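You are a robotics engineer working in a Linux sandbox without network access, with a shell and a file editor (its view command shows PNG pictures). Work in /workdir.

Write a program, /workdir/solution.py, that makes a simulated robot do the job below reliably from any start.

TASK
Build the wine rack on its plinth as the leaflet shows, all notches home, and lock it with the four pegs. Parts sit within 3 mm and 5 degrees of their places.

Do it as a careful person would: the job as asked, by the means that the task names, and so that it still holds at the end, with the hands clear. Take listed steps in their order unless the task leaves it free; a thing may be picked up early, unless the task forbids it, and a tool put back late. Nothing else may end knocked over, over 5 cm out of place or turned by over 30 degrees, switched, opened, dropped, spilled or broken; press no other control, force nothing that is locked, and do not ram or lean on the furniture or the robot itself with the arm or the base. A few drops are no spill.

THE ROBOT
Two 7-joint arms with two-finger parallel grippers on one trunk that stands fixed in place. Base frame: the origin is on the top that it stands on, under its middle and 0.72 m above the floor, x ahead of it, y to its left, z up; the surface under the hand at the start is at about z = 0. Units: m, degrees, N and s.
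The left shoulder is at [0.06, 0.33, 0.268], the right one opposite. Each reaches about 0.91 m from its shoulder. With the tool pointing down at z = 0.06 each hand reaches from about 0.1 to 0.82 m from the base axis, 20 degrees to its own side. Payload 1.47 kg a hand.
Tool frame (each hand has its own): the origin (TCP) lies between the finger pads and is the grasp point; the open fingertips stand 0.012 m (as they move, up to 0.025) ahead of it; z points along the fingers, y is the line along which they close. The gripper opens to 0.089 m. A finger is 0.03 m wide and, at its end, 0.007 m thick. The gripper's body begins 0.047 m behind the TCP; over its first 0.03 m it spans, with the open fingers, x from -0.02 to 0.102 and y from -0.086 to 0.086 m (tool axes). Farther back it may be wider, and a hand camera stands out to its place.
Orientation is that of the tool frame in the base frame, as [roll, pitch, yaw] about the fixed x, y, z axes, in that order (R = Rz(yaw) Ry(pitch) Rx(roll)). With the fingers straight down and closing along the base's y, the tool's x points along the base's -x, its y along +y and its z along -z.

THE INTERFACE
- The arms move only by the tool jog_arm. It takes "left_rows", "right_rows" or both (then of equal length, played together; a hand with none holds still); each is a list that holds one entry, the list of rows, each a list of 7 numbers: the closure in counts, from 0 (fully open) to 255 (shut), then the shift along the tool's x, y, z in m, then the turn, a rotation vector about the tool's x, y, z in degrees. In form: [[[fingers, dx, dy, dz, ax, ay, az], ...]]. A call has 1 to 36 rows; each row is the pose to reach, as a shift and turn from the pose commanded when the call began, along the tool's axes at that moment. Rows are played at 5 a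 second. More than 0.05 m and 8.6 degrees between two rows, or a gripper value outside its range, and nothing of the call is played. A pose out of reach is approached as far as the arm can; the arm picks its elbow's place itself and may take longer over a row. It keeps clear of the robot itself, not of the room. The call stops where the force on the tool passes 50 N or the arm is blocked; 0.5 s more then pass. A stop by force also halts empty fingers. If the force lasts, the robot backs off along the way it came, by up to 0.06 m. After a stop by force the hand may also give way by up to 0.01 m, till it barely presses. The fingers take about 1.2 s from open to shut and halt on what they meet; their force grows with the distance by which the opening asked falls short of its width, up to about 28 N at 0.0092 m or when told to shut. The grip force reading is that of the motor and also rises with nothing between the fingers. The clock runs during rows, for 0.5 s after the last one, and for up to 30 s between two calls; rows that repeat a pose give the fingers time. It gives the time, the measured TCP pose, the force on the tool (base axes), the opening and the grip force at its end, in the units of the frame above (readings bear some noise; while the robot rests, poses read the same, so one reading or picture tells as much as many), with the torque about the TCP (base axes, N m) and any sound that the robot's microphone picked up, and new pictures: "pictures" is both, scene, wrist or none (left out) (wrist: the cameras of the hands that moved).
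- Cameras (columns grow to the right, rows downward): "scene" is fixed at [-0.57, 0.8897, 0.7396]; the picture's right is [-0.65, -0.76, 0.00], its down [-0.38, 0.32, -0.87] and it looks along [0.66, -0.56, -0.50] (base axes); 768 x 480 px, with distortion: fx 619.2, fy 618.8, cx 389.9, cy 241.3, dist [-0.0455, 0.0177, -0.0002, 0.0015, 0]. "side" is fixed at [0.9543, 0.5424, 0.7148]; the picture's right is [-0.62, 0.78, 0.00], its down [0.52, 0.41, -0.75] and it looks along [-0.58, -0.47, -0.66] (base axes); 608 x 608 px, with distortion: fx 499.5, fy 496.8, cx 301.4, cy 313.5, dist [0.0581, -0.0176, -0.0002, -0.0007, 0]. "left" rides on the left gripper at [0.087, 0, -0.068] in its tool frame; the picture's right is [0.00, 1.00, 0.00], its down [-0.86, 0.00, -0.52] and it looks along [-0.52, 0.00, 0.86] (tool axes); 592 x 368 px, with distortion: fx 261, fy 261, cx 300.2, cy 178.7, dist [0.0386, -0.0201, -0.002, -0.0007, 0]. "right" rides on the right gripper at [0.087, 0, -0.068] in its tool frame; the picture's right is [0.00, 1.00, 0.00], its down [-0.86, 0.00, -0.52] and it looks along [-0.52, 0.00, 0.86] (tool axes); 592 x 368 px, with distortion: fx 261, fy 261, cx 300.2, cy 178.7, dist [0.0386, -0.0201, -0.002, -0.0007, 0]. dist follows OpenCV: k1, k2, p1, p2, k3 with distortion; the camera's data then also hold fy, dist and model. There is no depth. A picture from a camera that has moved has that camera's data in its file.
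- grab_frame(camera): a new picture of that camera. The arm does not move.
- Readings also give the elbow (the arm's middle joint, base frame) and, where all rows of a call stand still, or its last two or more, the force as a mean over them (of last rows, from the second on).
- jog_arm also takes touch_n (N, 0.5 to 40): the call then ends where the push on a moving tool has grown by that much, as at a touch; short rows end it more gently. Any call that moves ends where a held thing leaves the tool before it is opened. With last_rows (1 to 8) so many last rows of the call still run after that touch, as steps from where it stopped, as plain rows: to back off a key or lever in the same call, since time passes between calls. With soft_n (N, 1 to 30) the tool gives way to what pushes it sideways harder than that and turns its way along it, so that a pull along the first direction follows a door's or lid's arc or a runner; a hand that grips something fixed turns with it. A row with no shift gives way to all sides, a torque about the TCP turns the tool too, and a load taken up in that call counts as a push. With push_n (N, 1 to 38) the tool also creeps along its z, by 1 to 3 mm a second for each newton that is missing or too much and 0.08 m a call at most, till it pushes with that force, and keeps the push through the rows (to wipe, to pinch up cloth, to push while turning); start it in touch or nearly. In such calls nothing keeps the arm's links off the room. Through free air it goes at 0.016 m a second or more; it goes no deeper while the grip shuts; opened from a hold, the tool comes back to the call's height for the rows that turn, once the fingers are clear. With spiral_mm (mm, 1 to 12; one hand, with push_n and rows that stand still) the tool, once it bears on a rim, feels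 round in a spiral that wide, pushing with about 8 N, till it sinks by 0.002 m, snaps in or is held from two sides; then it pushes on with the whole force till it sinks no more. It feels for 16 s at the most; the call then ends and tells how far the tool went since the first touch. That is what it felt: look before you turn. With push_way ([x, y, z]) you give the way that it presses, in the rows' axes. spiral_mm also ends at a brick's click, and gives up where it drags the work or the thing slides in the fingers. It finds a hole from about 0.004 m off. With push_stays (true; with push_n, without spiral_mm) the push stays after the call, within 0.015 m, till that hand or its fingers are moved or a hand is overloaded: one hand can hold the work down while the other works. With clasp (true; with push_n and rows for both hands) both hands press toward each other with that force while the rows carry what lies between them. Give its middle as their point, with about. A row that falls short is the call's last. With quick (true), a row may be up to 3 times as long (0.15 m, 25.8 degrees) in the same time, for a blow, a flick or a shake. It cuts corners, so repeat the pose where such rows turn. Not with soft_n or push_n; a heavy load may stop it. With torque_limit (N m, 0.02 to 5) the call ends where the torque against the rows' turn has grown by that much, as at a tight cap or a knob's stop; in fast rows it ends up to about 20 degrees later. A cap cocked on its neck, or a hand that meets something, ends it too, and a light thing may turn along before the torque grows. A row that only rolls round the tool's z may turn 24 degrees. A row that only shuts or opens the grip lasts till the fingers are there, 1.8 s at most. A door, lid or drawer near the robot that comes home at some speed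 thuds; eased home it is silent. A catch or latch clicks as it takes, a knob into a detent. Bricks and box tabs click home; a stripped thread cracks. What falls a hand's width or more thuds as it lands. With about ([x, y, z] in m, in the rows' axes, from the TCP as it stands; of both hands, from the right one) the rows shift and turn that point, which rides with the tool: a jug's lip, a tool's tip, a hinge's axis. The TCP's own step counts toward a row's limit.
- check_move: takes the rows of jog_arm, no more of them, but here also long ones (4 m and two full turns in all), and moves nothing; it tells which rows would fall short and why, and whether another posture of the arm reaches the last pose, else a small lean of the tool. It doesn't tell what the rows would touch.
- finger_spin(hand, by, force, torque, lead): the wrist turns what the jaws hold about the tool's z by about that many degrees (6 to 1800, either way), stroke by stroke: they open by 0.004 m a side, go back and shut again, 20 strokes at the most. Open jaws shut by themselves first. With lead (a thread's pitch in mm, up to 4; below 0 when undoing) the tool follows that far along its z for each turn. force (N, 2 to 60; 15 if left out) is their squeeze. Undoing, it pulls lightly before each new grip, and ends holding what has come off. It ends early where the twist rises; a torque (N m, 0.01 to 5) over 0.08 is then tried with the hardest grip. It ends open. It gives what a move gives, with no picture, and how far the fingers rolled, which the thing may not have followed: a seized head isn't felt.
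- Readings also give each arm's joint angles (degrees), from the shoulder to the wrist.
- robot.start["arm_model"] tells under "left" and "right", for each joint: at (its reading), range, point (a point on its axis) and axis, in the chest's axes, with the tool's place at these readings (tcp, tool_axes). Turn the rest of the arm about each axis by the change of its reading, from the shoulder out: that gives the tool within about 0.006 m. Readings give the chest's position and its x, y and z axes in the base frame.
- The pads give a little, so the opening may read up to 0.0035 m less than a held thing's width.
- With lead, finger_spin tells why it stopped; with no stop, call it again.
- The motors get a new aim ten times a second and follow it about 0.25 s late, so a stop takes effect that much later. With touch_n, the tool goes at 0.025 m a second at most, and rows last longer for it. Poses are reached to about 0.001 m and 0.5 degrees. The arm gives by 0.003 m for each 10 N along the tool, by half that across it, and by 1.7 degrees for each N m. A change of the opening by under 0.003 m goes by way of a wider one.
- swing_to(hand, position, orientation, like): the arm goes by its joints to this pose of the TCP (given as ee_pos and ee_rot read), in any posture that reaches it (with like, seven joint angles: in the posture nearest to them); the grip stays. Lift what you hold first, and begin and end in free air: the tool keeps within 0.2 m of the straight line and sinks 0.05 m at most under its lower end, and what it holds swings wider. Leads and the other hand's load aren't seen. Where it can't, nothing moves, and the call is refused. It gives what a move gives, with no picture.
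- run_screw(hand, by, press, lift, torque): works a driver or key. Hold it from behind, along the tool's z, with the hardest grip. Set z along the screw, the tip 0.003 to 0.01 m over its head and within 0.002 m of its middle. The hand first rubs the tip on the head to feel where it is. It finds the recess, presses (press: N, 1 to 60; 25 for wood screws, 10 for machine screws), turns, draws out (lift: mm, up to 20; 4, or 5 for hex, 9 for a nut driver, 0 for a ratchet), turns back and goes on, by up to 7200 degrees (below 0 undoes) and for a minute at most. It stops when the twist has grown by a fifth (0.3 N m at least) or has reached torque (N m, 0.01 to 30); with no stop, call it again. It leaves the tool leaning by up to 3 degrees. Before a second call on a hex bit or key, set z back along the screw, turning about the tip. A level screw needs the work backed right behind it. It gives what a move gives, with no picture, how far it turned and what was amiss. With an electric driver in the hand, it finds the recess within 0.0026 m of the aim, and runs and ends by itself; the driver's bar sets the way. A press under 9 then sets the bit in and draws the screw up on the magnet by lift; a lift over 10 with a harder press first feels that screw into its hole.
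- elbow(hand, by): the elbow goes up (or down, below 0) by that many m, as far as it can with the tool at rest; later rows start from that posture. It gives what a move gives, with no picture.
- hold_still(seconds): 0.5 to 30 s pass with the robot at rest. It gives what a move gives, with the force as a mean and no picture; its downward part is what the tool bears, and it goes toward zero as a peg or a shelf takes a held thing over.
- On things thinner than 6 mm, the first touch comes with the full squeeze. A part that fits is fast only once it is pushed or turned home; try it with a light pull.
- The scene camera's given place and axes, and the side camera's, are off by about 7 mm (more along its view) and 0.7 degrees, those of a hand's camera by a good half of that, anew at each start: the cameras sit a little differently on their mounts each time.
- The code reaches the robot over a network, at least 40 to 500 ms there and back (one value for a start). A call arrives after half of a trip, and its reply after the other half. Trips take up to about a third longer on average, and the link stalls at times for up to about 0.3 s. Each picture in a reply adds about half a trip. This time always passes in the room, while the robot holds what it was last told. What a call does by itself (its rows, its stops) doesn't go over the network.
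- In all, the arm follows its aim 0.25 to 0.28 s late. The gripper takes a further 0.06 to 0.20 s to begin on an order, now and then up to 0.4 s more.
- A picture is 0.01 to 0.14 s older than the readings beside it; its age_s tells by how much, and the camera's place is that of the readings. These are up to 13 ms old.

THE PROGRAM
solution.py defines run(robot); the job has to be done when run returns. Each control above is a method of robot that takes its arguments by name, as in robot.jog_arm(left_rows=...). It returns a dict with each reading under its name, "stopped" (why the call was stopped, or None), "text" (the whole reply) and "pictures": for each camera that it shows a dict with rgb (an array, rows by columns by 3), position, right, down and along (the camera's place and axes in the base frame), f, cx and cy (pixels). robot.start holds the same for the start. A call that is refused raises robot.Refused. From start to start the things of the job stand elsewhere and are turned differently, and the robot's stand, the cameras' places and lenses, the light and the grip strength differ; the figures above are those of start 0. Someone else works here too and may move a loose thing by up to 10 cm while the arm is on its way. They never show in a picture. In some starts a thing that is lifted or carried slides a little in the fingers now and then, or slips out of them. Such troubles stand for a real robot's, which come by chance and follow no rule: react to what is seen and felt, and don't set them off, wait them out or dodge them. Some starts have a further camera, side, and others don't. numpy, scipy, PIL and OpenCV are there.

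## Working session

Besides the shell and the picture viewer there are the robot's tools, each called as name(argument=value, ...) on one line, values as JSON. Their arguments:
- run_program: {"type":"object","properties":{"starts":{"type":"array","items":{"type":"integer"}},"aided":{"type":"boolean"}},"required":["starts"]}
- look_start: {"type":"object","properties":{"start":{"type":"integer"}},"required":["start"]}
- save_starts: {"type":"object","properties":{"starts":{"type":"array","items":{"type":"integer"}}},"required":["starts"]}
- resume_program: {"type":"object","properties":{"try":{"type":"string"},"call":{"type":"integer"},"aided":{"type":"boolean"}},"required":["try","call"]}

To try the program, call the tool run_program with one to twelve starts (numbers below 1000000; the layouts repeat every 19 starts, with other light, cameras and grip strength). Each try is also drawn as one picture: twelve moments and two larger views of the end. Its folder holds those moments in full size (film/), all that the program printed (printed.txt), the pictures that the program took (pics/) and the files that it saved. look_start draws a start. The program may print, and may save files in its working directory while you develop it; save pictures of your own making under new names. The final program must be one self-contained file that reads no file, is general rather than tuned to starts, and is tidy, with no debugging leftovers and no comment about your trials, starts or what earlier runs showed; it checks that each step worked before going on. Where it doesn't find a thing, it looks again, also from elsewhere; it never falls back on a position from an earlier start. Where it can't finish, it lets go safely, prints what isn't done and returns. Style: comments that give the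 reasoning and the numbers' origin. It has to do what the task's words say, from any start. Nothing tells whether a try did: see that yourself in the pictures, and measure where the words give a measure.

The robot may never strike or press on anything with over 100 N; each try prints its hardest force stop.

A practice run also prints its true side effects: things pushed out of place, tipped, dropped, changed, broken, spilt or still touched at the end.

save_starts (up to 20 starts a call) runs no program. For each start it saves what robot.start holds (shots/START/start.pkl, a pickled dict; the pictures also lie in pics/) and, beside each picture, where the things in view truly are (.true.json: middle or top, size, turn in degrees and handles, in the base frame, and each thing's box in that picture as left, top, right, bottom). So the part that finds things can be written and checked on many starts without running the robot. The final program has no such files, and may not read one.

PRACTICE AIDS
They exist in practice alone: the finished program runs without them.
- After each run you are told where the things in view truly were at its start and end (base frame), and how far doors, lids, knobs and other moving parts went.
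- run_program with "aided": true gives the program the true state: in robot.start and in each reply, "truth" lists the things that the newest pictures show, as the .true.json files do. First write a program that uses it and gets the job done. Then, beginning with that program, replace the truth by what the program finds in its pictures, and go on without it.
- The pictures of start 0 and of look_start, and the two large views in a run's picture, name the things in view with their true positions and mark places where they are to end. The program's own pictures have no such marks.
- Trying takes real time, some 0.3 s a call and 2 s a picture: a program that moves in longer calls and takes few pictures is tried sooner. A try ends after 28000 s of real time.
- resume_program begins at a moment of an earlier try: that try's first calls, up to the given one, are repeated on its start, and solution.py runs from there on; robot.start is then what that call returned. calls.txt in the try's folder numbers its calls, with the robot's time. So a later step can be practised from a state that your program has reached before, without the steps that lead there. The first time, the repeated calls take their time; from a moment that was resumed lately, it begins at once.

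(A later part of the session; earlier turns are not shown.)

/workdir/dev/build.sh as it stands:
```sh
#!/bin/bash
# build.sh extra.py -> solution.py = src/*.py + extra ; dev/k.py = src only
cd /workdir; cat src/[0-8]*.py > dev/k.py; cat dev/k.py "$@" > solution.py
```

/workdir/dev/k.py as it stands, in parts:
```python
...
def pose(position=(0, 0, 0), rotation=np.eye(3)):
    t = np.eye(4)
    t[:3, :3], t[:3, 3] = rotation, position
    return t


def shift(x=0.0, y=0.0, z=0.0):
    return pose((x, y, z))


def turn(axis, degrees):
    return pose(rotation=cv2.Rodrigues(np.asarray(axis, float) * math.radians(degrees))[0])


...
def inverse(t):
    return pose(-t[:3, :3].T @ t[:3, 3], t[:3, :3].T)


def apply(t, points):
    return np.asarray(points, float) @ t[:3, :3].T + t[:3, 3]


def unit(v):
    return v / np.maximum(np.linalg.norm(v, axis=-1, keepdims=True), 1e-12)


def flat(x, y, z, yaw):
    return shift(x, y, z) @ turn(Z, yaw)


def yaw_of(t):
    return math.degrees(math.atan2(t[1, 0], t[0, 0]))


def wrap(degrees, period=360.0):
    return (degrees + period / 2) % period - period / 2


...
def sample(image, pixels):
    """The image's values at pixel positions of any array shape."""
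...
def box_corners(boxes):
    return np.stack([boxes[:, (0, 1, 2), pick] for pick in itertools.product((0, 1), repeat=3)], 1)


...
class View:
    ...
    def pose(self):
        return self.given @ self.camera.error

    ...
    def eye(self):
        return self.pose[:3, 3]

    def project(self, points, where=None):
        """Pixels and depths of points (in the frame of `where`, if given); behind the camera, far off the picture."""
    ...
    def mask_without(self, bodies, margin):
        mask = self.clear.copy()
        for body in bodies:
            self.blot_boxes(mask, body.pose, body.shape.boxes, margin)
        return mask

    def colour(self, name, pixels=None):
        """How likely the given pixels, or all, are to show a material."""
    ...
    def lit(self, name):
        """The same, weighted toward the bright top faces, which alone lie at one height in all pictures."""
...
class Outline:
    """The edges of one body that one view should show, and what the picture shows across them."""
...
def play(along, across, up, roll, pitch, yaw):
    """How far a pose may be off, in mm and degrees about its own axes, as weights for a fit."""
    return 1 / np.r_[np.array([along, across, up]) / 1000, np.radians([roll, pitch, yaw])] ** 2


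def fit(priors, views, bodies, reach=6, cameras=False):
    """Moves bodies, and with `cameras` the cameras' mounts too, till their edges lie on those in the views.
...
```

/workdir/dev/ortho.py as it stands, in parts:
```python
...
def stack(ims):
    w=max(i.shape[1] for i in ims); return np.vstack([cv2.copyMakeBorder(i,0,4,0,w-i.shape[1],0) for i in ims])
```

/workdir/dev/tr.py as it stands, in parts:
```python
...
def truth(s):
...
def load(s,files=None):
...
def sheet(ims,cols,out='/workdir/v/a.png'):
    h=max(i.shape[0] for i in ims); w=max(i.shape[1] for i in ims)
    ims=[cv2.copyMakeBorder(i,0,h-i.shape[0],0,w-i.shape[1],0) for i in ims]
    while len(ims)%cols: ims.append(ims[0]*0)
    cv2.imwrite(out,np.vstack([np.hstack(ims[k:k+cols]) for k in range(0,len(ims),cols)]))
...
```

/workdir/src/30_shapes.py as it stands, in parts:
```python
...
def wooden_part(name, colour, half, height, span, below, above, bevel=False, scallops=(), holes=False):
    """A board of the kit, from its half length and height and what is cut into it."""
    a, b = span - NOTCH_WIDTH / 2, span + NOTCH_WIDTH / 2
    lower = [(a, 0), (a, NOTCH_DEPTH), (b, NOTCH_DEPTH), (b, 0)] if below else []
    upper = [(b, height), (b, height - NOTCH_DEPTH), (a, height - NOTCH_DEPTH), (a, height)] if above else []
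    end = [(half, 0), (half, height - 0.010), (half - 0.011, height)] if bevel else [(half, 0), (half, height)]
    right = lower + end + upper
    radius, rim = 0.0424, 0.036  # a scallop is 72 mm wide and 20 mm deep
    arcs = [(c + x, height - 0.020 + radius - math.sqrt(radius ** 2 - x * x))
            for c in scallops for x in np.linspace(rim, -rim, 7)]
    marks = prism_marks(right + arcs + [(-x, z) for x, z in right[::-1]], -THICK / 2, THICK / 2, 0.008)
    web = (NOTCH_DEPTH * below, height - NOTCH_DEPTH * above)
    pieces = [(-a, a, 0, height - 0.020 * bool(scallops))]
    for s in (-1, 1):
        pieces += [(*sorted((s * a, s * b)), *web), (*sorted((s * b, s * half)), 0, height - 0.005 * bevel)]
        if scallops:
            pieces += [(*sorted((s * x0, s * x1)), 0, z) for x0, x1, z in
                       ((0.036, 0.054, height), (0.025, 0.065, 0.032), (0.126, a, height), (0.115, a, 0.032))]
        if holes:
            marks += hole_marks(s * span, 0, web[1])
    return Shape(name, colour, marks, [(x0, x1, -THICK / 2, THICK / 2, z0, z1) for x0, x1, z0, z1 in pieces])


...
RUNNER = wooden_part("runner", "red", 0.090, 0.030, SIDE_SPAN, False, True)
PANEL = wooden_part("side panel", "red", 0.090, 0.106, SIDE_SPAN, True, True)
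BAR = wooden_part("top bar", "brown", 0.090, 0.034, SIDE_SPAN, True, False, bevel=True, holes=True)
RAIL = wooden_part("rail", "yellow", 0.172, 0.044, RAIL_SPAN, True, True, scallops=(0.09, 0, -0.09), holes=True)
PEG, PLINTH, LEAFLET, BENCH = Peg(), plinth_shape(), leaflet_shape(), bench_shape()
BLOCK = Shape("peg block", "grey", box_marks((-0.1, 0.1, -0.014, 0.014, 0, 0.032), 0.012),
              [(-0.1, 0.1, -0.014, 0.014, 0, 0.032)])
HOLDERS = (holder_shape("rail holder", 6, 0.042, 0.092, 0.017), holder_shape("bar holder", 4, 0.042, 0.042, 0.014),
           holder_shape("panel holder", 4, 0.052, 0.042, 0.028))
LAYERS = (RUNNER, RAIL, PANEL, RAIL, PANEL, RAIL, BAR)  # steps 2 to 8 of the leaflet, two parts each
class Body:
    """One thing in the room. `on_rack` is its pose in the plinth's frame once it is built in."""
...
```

```bash
cd /workdir && python - <<'E'
p='src/30_shapes.py'; s=open(p).read()
s=s.replace("(half - 0.011, height)","(half - 0.0118, height)")
s=s.replace("radius, rim = 0.0424, 0.036  # a scallop is 72 mm wide and 20 mm deep","radius, rim = 0.0408, 0.0353  # a scallop is 70.6 mm wide and 20.3 mm deep")
s=s.replace("height - 0.020 + radius","height - 0.0203 + radius").replace("scallops=(0.09, 0, -0.09)","scallops=(0.0891, 0, -0.0891)")
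s=s.replace("((0.036, 0.054, height), (0.025, 0.065, 0.032), (0.126, a, height), (0.115, a, 0.032))","((0.0353, 0.0538, height), (0.025, 0.064, 0.032), (0.1244, a, height), (0.114, a, 0.032))")
open(p,'w').write(s)
E
cat > src/55_find.py <<'E'


# ---------------------------------------------------------------- finding things from scratch

class Map:
    """Level slices through a box of the room, on which the pictures are laid and averaged.

    What really lies at a slice's height falls on the same place in all pictures; all else is smeared."""

    UNSEEN = 0.3

    def __init__(self, frame, half, cell):
        self.cell, self.shape = cell, tuple(8 * math.ceil(h / cell / 4) for h in half[::-1])
        self.frame = frame @ shift(*((1 - np.array(self.shape[::-1])) * cell / 2))
        rows, columns = np.indices(np.array(self.shape) // 8 + 2) * 8 - 4.5
        self.coarse = np.stack([columns * cell, rows * cell, 0 * rows], -1)

    def slice(self, views, images, masks, z, unseen=UNSEEN):
        total, count = np.full(self.shape, 0.3 * unseen, np.float32), np.full(self.shape, 0.3, np.float32)
        for view, image, mask in zip(views, images, masks):
            pixels = view.project(self.coarse + z * Z, self.frame)[0].astype(np.float32)
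            pixels = np.ascontiguousarray(cv2.resize(pixels, None, fx=8, fy=8)[8:-8, 8:-8])
            seen = cv2.remap(mask, pixels, None, cv2.INTER_NEAREST)
            total += seen * cv2.remap(image, pixels, None, cv2.INTER_LINEAR)
            count += seen
        return total / count

    def place(self, row, column, yaw=0.0):
        return self.frame @ flat(column * self.cell, row * self.cell, 0, yaw)


def rim_probes(shape, stance, cell):
    """Pairs of points just inside and outside a thing's rim as seen from above, at the height of its top there."""
    corners = apply(stance, box_corners(shape.boxes))
    lows, highs = corners.min(1), corners.max(1)
    low, high = lows.min(0)[:2], highs.max(0)[:2]
    inner, outer = [], []
    for axis, side in itertools.product((0, 1), (-1, 1)):
        length = (high - low)[1 - axis]
        for along in np.linspace(-1, 1, round(math.sqrt(length / 0.0004))) * (length / 2 - 1.6 * cell):
            point, out = (low + high) / 2, side * np.eye(2)[axis]
            point[1 - axis] += along
            point += out * ((high - low) / 2 - 1.6 * cell)
            under = ((lows[:, :2] <= point) & (point <= highs[:, :2])).all(1)
            if under.any():
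                inner.append((*point, highs[under, 2].max()))
                outer.append((*(point + out * 3.8 * cell), highs[under, 2].max()))
    return np.array(inner), np.array(outer)


def candidates(shape, views, frame, half, known, stance=np.eye(4), count=12):
    """The likeliest poses of a thing within a rectangle, best first, with their scores (1 would be perfect)."""
    cell = {LEAFLET: 0.01, PLINTH: 0.005, **{holder: 0.004 for holder in HOLDERS}}.get(shape, 0.0025)
    inner, outer = rim_probes(shape, stance, cell)
    middle = apply(stance, shape.middle) * (1, 1, 0)
    probes = np.vstack([inner, outer]) - middle
    span = np.linalg.norm(probes[:, :2], axis=1).max()
    area = Map(frame, np.array(half) + span + 2 * cell, cell)
    raised = 0.003 * (shape in LAYERS)  # a part stands on the table or 6 mm higher, in a holder
    heights, level = np.unique(np.round((probes[:, 2] + raised) / (3 * cell)) * 3 * cell, return_inverse=True)
    images, masks = [v.lit(shape.colour) for v in views], [v.mask_without(known, 0.001) for v in views]
    volume = np.array([area.slice(views, images, masks, z) for z in heights])
    likely = volume[np.unique(level[:len(inner)])].max(0) > (0.25 if shape in HOLDERS else 0.35)
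    border = math.ceil(span / cell) + 1
    rows, columns = np.array(np.nonzero(likely[border:-border, border:-border])) + border
    starts, values = rows * area.shape[1] + columns, volume.ravel()
    best, best_yaw = np.zeros(len(rows)), np.zeros(len(rows))
    for yaw in np.arange(0, 360 if shape is LEAFLET or stance[2, 2] < 0.5 else 180, math.degrees(2.4 * cell / span)):
        steps = np.round(apply(turn(Z, yaw), probes)[:, :2] / cell).astype(int)
        steps = (level * area.shape[0] + steps[:, 1]) * area.shape[1] + steps[:, 0]
        hopeful = np.flatnonzero(values.take(starts[:, None] + steps[:len(inner):6]).mean(1) > 0.3)
        found = values.take(starts[hopeful, None] + steps)
        score = found[:, :len(inner)].mean(1) - found[:, len(inner):].mean(1)
        better = hopeful[score > best[hopeful]]
        best[better], best_yaw[better] = score[score > best[hopeful]], yaw
    out = []
    while len(out) < count and len(best) and best.max() > 0.15:
        i = best.argmax()
        where = area.place(rows[i], columns[i], best_yaw[i])
        out.append((shift(z=raised) @ where @ shift(*-middle) @ stance, best[i]))
        local = apply(turn(Z, -best_yaw[i]), np.c_[columns - columns[i], rows - rows[i], 0 * rows] * cell)
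        best[(abs(local[:, :2]) < abs(probes[:, :2]).max(0)).all(1)] = 0
    return out


def find_bench(views):
    """The rectangle that holds the most table top and the least green or floor, turned so that green lies where
    the partition and the wall are."""
    area = Map(shift(0.45, 0, 0), (1.4, 1.4), 0.01)
    masks = [v.clear for v in views]
    green = area.slice(views, [v.colour("green") for v in views], masks, 0, 0)
    top = area.slice(views, [sum(v.colour(c) for c in ("table", "yellow", "red")) for v in views], masks, 0, 0)
    size, best = area.shape[0], (0, None)
    for yaw in range(0, 180, 2):
        turned = cv2.getRotationMatrix2D(((size - 1) / 2,) * 2, yaw, 1)
        sums = cv2.blur(cv2.warpAffine(top - 3 * green, turned, (size, size)), (131, 79))  # half the floor is pale
        _, score, _, at = cv2.minMaxLoc(sums)
        if score > best[0]:
            column, row = cv2.invertAffineTransform(turned) @ (*at, 1)
            best = score, area.place(row, column, yaw)
    if best[0] < 0.25:
        return None
    beyond = np.array([(x, 0.44, 0) for x in np.linspace(-0.6, 0.6, 25)] + [(0.72, y, 0) for y in np.linspace(-0.35, 0.35, 15)])
    return max((best[1], best[1] @ turn(Z, 180)),
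               key=lambda t: sample(green, apply(inverse(area.frame) @ t, beyond)[:, :2] / area.cell).mean())


def peg_candidates(views, frame, half, known):
    """Pegs may lie, lean or stand, so a head is sought first, as a yellow ball, and then the shaft's way from it."""
    area = Map(frame, np.array(half) + 0.02, 0.0025)
    images, masks = [v.colour("yellow") for v in views], [v.mask_without(known, 0.002) for v in views]
    heights = np.arange(0.009, 0.056, 0.007)
    radius = np.hypot(*np.mgrid[-7:8, -7:8]) * area.cell
    disc, ring = radius < 0.0075, (radius > 0.0125) & (radius < 0.0175)
    kernel = (disc / disc.sum() - ring / ring.sum()).astype(np.float32)
    heads = np.array([cv2.filter2D(area.slice(views, images, masks, z, 0.1), -1, kernel) for z in heights])
    score = heads.max(0)
    peaks = np.argwhere((score > 0.25) & (score == cv2.dilate(score, np.ones((9, 9)))))
    ways = np.array([(math.cos(a) * math.cos(b), math.sin(a) * math.cos(b), math.sin(b))
                     for b in np.radians(np.arange(-88, 30, 8)) for a in np.arange(0, 6.28, 0.12 / math.cos(b))])
    out = []
    for row, column in sorted(peaks, key=lambda at: -score[tuple(at)])[:12]:
        head = apply(area.place(row, column), heights[heads[:, row, column].argmax()] * Z)
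        shafts = head + ways[:, None] * np.linspace(0.014, 0.042, 8)[:, None]
        total, count = 0.0, 0.3
        for view, image, mask in zip(views, images, masks):
            pixels = view.project(shafts)[0]
            seen = sample(mask, pixels)
            total, count = total + seen * sample(image, pixels), count + seen
        merit = (total / count).mean(1) - 10 * np.maximum(0.001 - shafts[:, -1, 2], 0)  # no tip under the table
        way = ways[merit.argmax()]
        across = unit(np.cross(Z, way))
        where = pose(head + 0.0065 * way, np.c_[across, np.cross(-way, across), -way])
        out.append((where, min(merit.max(), score[row, column])))
    return sorted(out, key=lambda item: -item[1])
E
dev/build.sh /dev/null; cat > /tmp/a.py <<'E'
import sys,time; sys.path.insert(0,'/workdir/dev')
from tr import *
def err(T,sh,B):
    best=None
    for b in B:
        if b.shape is sh:
            d=inverse(b.pose)@T; e=(np.linalg.norm(d[:3,3]),d)
            if best is None or e[0]<best[0]: best=e
    d=best[1]; return '(%d %d %d %.0f)'%(*(d[:3,3]*1000).round(),wrap(yaw_of(d),360 if sh in(BENCH,LEAFLET) else 180))
for s in map(int,sys.argv[1:]):
    m,cams,views=load(s); B=truth(s); t=time.time()
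    T=find_bench([v for v in views if v.tag in 'abc']); print(s,'bench',T is not None and err(T,BENCH,B),end=' ')
    T=find_bench(views); print(err(T,BENCH,B),round(time.time()-t,1)); H=(0.65,0.39)
    known=[]
    for sh,n in ((LEAFLET,1),(PLINTH,1),(PANEL,4),(RAIL,6),(RUNNER,2),(BAR,2),(BLOCK,1),(HOLDERS[0],1),(HOLDERS[1],1),(HOLDERS[2],1)):
        t=time.time(); c=candidates(sh,views,T,H,known,count=n+1)
        print('  ',sh.name,' '.join('%s%.2f'%(err(p,sh,B),sc) for p,sc in c),round(time.time()-t,1))
        if sh is PLINTH:
            b=Body(sh,c[0][0]); fit({b:(b.pose,play(20,20,0.2,0.1,0.1,5))},views,known,10,True); known.append(b)
        else: known+=[b for b in B if b.shape is sh]
    t=time.time(); c=peg_candidates(views,T,H,[b for b in known if b.shape.colour!='grey'])
    print('   pegs',' '.join('(%d %d %d t%.0f)%.2f'%(*p[:3,3]*1000,np.degrees(np.arccos(p[2,2])),sc) for p,sc in c),round(time.time()-t,1))
E
python /tmp/a.py 0 1 2 3 4 5 6 7 8 9
```

```text
0 bench (-5 -11 0 0) (-5 -1 0 0) 0.5
   leaflet (14 -2 0 0)0.33 (23 280 0 133)0.21 0.3
   plinth (-3 -3 0 -0)0.69 (-378 -43 0 -0)0.41 0.4
   side panel (-3 -1 -3 -0)0.81 (-3 0 -3 -0)0.73 (0 -2 -3 -0)0.70 (0 -2 -3 -0)0.69 (-125 -96 -3 -22)0.43 0.3
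   rail (-4 0 -3 -0)0.83 (-1 -1 -3 -0)0.83 (-1 -1 -3 -0)0.81 (-4 -2 -3 -0)0.78 (-1 0 -3 -0)0.78 (0 1 3 -1)0.74 (-179 -1 -3 -0)0.34 0.6
   runner (-2 -1 3 1)0.74 (1 0 3 0)0.71 (-69 11 3 -13)0.18 0.2
   top bar (1 -1 -3 -0)0.67 (4 -1 -3 -0)0.63 (-94 -3 -3 4)0.22 0.2
   peg block (-1 -1 0 0)0.70 (376 -23 0 0)0.45 0.4
   rail holder (0 1 0 -1)0.62 (-152 1 0 -1)0.24 0.5
   bar holder (2 2 0 -0)0.70 (190 18 0 90)0.37 0.3
   panel holder (-2 4 0 0)0.39 0.3
   pegs (169 74 8 t82)0.82 (162 -50 8 t82)0.81 (164 -186 14 t74)0.78 (91 190 8 t82)0.75 (174 -203 8 t82)0.60 (87 167 9 t90)0.59 (152 74 11 t114)0.56 (152 -31 9 t90)0.56 (181 124 53 t114)0.25 0.5
1 bench (5 -11 0 0) (-5 -1 0 0) 0.7
   leaflet (-23 -12 0 -4)0.41 (168 221 0 100)0.22 0.3
   plinth (-4 5 0 -1)0.71 (291 -391 0 -76)0.33 0.3
   side panel (0 -1 -3 -0)0.70 (0 -2 -3 -0)0.66 (0 0 -3 -0)0.63 (0 0 -3 -0)0.62 (-105 -66 -3 -7)0.45 0.3
   rail (-1 2 -3 0)0.80 (-1 1 -3 0)0.79 (-1 1 -3 0)0.79 (-1 2 -3 0)0.78 (-1 0 -3 0)0.76 (-1 -3 3 -0)0.70 (-184 2 -3 0)0.32 0.6
   runner (-2 1 3 -1)0.86 (1 -1 3 -0)0.72 (96 5 3 3)0.30 0.3
   top bar (1 1 -3 0)0.69 (1 -5 3 1)0.66 (-96 4 -3 -4)0.26 0.2
   peg block (-1 -3 0 0)0.80 (386 -168 0 0)0.44 0.5
   rail holder (0 1 0 -1)0.48 (-32 -779 0 89)0.26 0.3
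   bar holder (-2 -2 0 -0)0.81 (194 18 0 90)0.33 0.3
   panel holder (-2 4 0 0)0.32 0.3
   pegs (402 -1 8 t82)0.83 (534 -18 8 t82)0.82 (788 60 8 t82)0.79 (582 475 11 t50)0.77 (793 43 11 t114)0.62 (520 -3 9 t90)0.61 (387 -14 11 t114)0.59 (567 483 17 t106)0.44 (536 -370 17 t106)0.29 (581 -352 37 t98)0.27 (581 -375 33 t58)0.27 0.5
2 bench (-15 -1 0 0) (-5 -1 0 0) 0.7
   leaflet (-13 -52 0 -4)0.35 (-115 255 0 122)0.27 0.3
   plinth (2 2 0 -1)0.71 (-10 -461 0 65)0.40 0.4
   side panel (-3 -1 -3 -0)0.81 (2 0 -3 -0)0.68 (2 -2 -3 -0)0.68 (0 -2 -3 -0)0.65 (-315 126 -3 -79)0.36 0.3
   rail (-1 -1 -3 -0)0.83 (-1 0 -3 -0)0.83 (-1 -1 -3 -0)0.82 (-1 -2 -3 -0)0.81 (-1 0 -3 -0)0.81 (-1 0 -3 -0)0.79 (-179 -1 -3 -0)0.33 0.7
   runner (0 -1 3 1)0.67 (0 0 3 -1)0.61 (-96 0 3 -1)0.25 0.3
   top bar (0 -2 3 -1)0.61 (1 -1 -3 -0)0.59 (-106 -14 3 13)0.17 0.3
   peg block (-1 -1 0 0)0.72 (389 -83 0 0)0.40 0.5
   rail holder (0 1 0 -1)0.53 (-8 -659 0 -1)0.25 0.4
   bar holder (-2 -2 0 -0)0.84 (190 18 0 90)0.36 0.3
   panel holder (-2 0 0 0)0.28 0.3
   pegs (140 -164 9 t90)0.82 (200 14 8 t82)0.82 (271 -202 8 t82)0.81 (151 74 8 t82)0.79 (265 -182 9 t90)0.61 (161 95 8 t82)0.58 (507 286 17 t26)0.54 (182 8 9 t98)0.54 (145 -142 9 t90)0.51 (488 99 45 t34)0.48 (486 157 15 t82)0.43 (299 -193 46 t50)0.37 0.5
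3 bench (-15 -11 0 0) (-5 -11 0 0) 0.5
   leaflet (-196 88 0 0)0.32 (3 -92 0 0)0.26 0.2
   plinth (-4 3 0 1)0.71 (67 -403 0 74)0.30 0.3
   side panel (0 1 -3 -0)0.86 (0 0 -3 -0)0.80 (0 -1 -3 -0)0.78 (0 0 -3 -0)0.70 (-73 -106 -3 47)0.41 0.2
   rail (-4 0 -3 -0)0.83 (-4 -1 -3 -0)0.74 (1 1 -3 -0)0.67 (-1 0 -3 -0)0.67 (-1 0 -3 -0)0.63 (1 0 3 -0)0.62 (-186 0 -3 -0)0.36 0.6
   runner (0 -2 3 0)0.86 (0 -1 3 -0)0.73 0.2
   top bar (-1 -1 -3 -0)0.76 (-1 -1 -3 -0)0.70 (76 12 -3 11)0.16 0.2
   peg block (-1 -1 0 0)0.78 (379 -191 0 0)0.38 0.5
   rail holder (2 1 0 -1)0.46 (-94 -655 0 3)0.25 0.4
   bar holder (4 2 0 -0)0.76 (192 18 0 90)0.50 0.3
   panel holder (-2 2 0 0)0.45 0.3
   pegs (341 -27 8 t82)0.83 (192 18 8 t82)0.82 (50 -72 14 t74)0.77 (132 142 8 t82)0.76 (57 -90 11 t114)0.59 (345 -5 9 t90)0.56 (127 162 10 t106)0.56 (520 431 26 t58)0.56 (217 20 8 t82)0.54 (521 473 33 t58)0.54 (390 450 46 t50)0.30 (220 460 39 t114)0.28 0.4
4 bench (-15 -1 0 0) (-5 -1 0 0) 0.5
   leaflet (-23 -12 0 -4)0.34 (-339 83 0 -121)0.24 0.2
   plinth (-2 0 0 -0)0.73 (-284 286 0 -62)0.35 0.3
   side panel (2 -1 -3 -0)0.75 (0 -2 -3 -0)0.75 (0 0 -3 -0)0.73 (0 3 -3 -0)0.73 (-330 86 -3 14)0.33 0.2
   rail (1 -1 -3 -0)0.81 (-1 -1 -3 -0)0.81 (-1 -2 -3 -0)0.80 (-1 0 -3 -0)0.79 (-4 0 -3 -0)0.78 (0 0 -4 -1)0.77 (176 -1 -3 -0)0.34 0.6
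   runner (-1 -1 3 -1)0.79 (0 -2 3 -1)0.75 (96 3 3 6)0.22 0.2
   top bar (1 -1 -3 -0)0.72 (0 0 3 1)0.46 (81 11 -3 11)0.19 0.2
   peg block (-1 -1 0 0)0.76 (376 -23 0 0)0.51 0.5
   rail holder (0 1 0 -1)0.47 (-92 -755 0 -1)0.26 0.4
   bar holder (2 2 0 -0)0.79 (186 -18 0 90)0.48 0.3
   panel holder (-2 0 0 0)0.49 0.3
   pegs (167 70 8 t82)0.81 (218 -370 15 t82)0.81 (473 159 14 t74)0.81 (121 -166 14 t74)0.80 (480 180 9 t98)0.62 (143 -175 9 t90)0.58 (206 -351 10 t106)0.56 (149 65 11 t114)0.54 0.5
5 bench (-15 -1 0 0) (-15 -1 0 0) 0.5
   leaflet (-16 -22 0 0)0.35 (-196 98 0 0)0.27 0.2
   plinth (-3 -1 0 -0)0.75 (-403 -66 0 -0)0.37 0.3
   side panel (0 1 -3 -0)0.86 (0 0 -3 -0)0.82 (-3 -1 -3 -0)0.75 (-3 0 -3 -0)0.71 (97 -53 -3 4)0.33 0.2
   rail (-4 0 -3 -0)0.80 (-4 2 -3 -0)0.74 (-1 1 -3 -0)0.72 (-1 1 -3 -0)0.70 (-1 0 -3 -0)0.68 (-1 0 -3 -0)0.63 (-181 0 -3 -0)0.35 0.7
   runner (1 -2 -3 -0)0.87 (0 -1 3 1)0.80 (99 -2 -3 -0)0.28 0.2
   top bar (-1 -1 -3 -0)0.74 (-1 -1 3 1)0.63 (78 -11 3 -10)0.20 0.2
   peg block (-1 -1 0 0)0.77 (379 -191 0 0)0.36 0.4
   rail holder (0 -1 0 -1)0.46 (-96 -657 0 3)0.27 0.4
   bar holder (-2 0 0 -0)0.82 (190 16 0 90)0.47 0.3
   panel holder (-4 4 0 0)0.39 (136 4 0 0)0.19 0.4
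   pegs (545 -1 8 t82)0.82 (200 -10 8 t82)0.81 (49 208 9 t90)0.77 (701 836 38 t34)0.67 (21 435 8 t82)0.66 (559 -18 9 t90)0.62 (73 218 8 t82)0.59 (60 191 45 t26)0.57 (199 -32 9 t90)0.56 (11 449 9 t98)0.56 (64 419 46 t50)0.38 (66 443 47 t58)0.36 0.5
6 bench (5 -1 0 0) (5 -1 0 0) 0.5
   leaflet (3 -42 0 6)0.46 (-121 197 0 117)0.21 0.2
   plinth (-1 2 0 -1)0.69 (-133 390 0 85)0.45 0.3
   side panel (0 -1 -3 -0)0.73 (0 0 -3 -0)0.65 (0 -3 -3 -0)0.64 (0 1 -3 -0)0.63 (-105 -3 -3 4)0.26 0.2
   rail (-1 0 -3 0)0.78 (-1 2 -3 0)0.78 (-1 1 -3 0)0.74 (-1 1 -3 0)0.73 (-1 0 -3 0)0.71 (-1 0 -3 0)0.68 (-179 2 -3 0)0.32 0.8
   runner (-2 2 0 -0)0.71 (-3 0 3 1)0.64 (94 -3 0 -4)0.23 0.2
   top bar (1 1 -3 0)0.65 (1 0 3 -1)0.55 (-96 4 -3 -4)0.27 0.2
   peg block (1 -6 0 0)0.75 (386 -191 0 0)0.39 0.5
   rail holder (0 -1 0 -1)0.35 (-8 -657 0 -1)0.27 0.4
   bar holder (2 0 0 -0)0.80 (194 16 0 90)0.39 0.3
   panel holder (-4 4 0 0)0.39 0.3
   pegs (750 280 8 t82)0.79 (884 253 9 t90)0.78 (741 412 9 t90)0.77 (875 142 15 t82)0.77 (754 260 9 t90)0.66 (860 249 8 t82)0.59 (482 -137 15 t82)0.57 (857 137 8 t82)0.57 (485 -152 15 t82)0.56 (482 -117 15 t82)0.55 (468 -87 45 t26)0.44 (740 427 16 t90)0.41 0.6
7 bench (-5 -1 0 0) (-5 -1 0 0) 0.6
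   leaflet (-22 220 0 -177)0.41 (-162 231 0 100)0.19 0.2
   plinth (1 2 0 1)0.71 (-402 -79 0 -2)0.33 0.3
   side panel (2 -1 -3 -0)0.69 (0 1 -3 -0)0.60 (2 0 -3 -0)0.59 (0 0 -3 -0)0.57 (-95 2 -3 -0)0.29 0.3
   rail (-4 -1 -3 0)0.78 (-4 0 -3 0)0.77 (-1 1 -3 0)0.76 (-4 1 -3 0)0.76 (-4 0 -3 0)0.75 (-1 0 -3 0)0.72 (-179 1 -3 0)0.31 0.9
   runner (1 0 3 1)0.73 (-1 -4 -2 -3)0.58 (-71 11 3 -13)0.20 0.2
   top bar (-1 1 -3 0)0.60 (3 2 3 -1)0.55 0.3
   peg block (-1 -1 0 0)0.81 (386 -126 0 0)0.42 0.4
   rail holder (0 1 0 -1)0.41 (-96 -659 0 3)0.24 0.4
   bar holder (-2 -2 0 -0)0.80 (114 -2 0 -0)0.34 0.4
   panel holder (-2 0 0 0)0.37 (2 -60 0 10)0.15 0.3
   pegs (675 282 14 t74)0.78 (691 377 14 t74)0.77 (778 -15 8 t82)0.77 (793 -193 8 t82)0.77 (775 -32 11 t114)0.63 (676 364 9 t90)0.63 (655 285 8 t82)0.62 (804 -206 10 t106)0.61 (500 -208 45 t26)0.29 (467 -339 53 t114)0.26 (534 -377 22 t82)0.26 (544 -337 48 t66)0.26 0.7
8 bench (5 -1 0 0) (-15 -11 0 0) 0.7
   leaflet (-13 -21 0 -10)0.37 (-157 270 0 133)0.23 0.2
   plinth (3 1 0 -2)0.75 (-378 0 0 -2)0.35 0.3
   side panel (0 -1 -3 -0)0.72 (0 -2 -3 -0)0.69 (2 -2 -3 -0)0.67 (0 -3 -3 -0)0.63 (-295 -22 -3 83)0.36 0.3
   rail (-1 0 -3 0)0.75 (-4 -1 -3 0)0.74 (-4 -1 -3 0)0.72 (-1 -2 -3 0)0.72 (-4 -2 -3 0)0.71 (1 1 3 0)0.59 (-186 -1 -3 0)0.31 0.5
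   runner (1 0 3 -1)0.87 (1 -2 3 -0)0.79 (98 -3 3 -4)0.27 0.2
   top bar (4 -1 -3 0)0.72 (-3 1 3 2)0.58 (-94 -1 -3 0)0.29 0.2
   peg block (-1 -1 0 0)0.81 (384 -23 0 0)0.55 0.5
   rail holder (-2 -1 0 -1)0.61 (-30 -781 0 89)0.26 0.5
   bar holder (-4 0 0 -0)0.85 (108 0 0 -0)0.31 0.3
   panel holder (-4 2 0 0)0.32 (0 -58 0 10)0.15 0.3
   pegs (395 79 8 t82)0.84 (785 90 8 t82)0.80 (751 201 9 t90)0.79 (370 190 8 t82)0.77 (384 -147 8 t82)0.58 (737 186 9 t90)0.57 (384 -162 9 t90)0.56 (786 110 11 t114)0.56 (384 96 9 t98)0.55 (388 -102 8 t82)0.54 (386 -120 11 t114)0.52 (377 167 9 t90)0.51 0.5
9 bench (-5 -1 0 0) (-5 -1 0 0) 0.5
   leaflet (-16 -12 0 0)0.43 (-314 164 0 -65)0.26 0.2
   plinth (-1 -4 0 0)0.57 (390 176 0 5)0.23 0.3
   side panel (0 -1 -3 -0)0.67 (0 0 -3 -0)0.59 (-3 -2 -3 -0)0.58 (0 -3 -3 -0)0.57 (-215 -1 -3 -90)0.29 0.2
   rail (-1 0 -3 0)0.80 (-1 1 -3 0)0.78 (-1 1 -3 0)0.78 (1 1 3 -1)0.76 (-1 0 -3 0)0.72 (-2 1 3 -1)0.69 (124 51 3 -1)0.32 0.6
   runner (-1 0 3 -0)0.95 (-2 -1 -2 0)0.72 0.2
   top bar (2 -1 3 -2)0.62 (0 1 -2 2)0.53 (74 -267 3 88)0.22 0.2
   peg block (-1 -3 0 0)0.80 (386 -41 0 0)0.43 0.5
   rail holder (0 1 0 -1)0.62 (-92 -755 0 -1)0.29 0.5
   bar holder (2 -2 0 -0)0.81 (186 18 0 -90)0.33 0.2
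   panel holder (-2 0 0 0)0.36 0.3
   pegs (724 65 14 t74)0.81 (630 83 8 t82)0.81 (561 287 8 t82)0.79 (653 284 8 t82)0.78 (575 297 9 t98)0.62 (659 300 10 t106)0.61 (618 66 9 t90)0.61 (719 46 8 t82)0.59 (162 -526 46 t42)0.31 (544 -337 48 t66)0.30 (413 -409 45 t26)0.29 0.5
```

```bash
cd /workdir && cat > /tmp/a.py <<'E'
import sys,time; sys.path.insert(0,'/workdir/dev')
from tr import *
ims=[]
PAL={'table':(90,130,170),'yellow':(0,230,255),'red':(0,0,230),'brown':(160,0,160),'grey':(255,150,0),'white':(255,255,255),'green':(0,140,0)}
for s in (0,3,7,8):
    m,cams,views=load(s); B=truth(s); L=[b for b in B if b.shape is LEAFLET][0]
    vs=sorted(views,key=lambda v:-len(Outline(v,L,B).marks))[:2]
    for v in vs:
        ims.append(v.rgb[...,::-1]); ims.append(np.clip(sum(v.colour(c)[...,None]*np.array(p) for c,p in PAL.items()),0,255).astype(np.uint8))
sheet([cv2.resize(i,None,fx=.75,fy=.75,interpolation=cv2.INTER_AREA) for i in ims],4)
E
rm -f v/a.png; python /tmp/a.py
```

```text
(no output)
```

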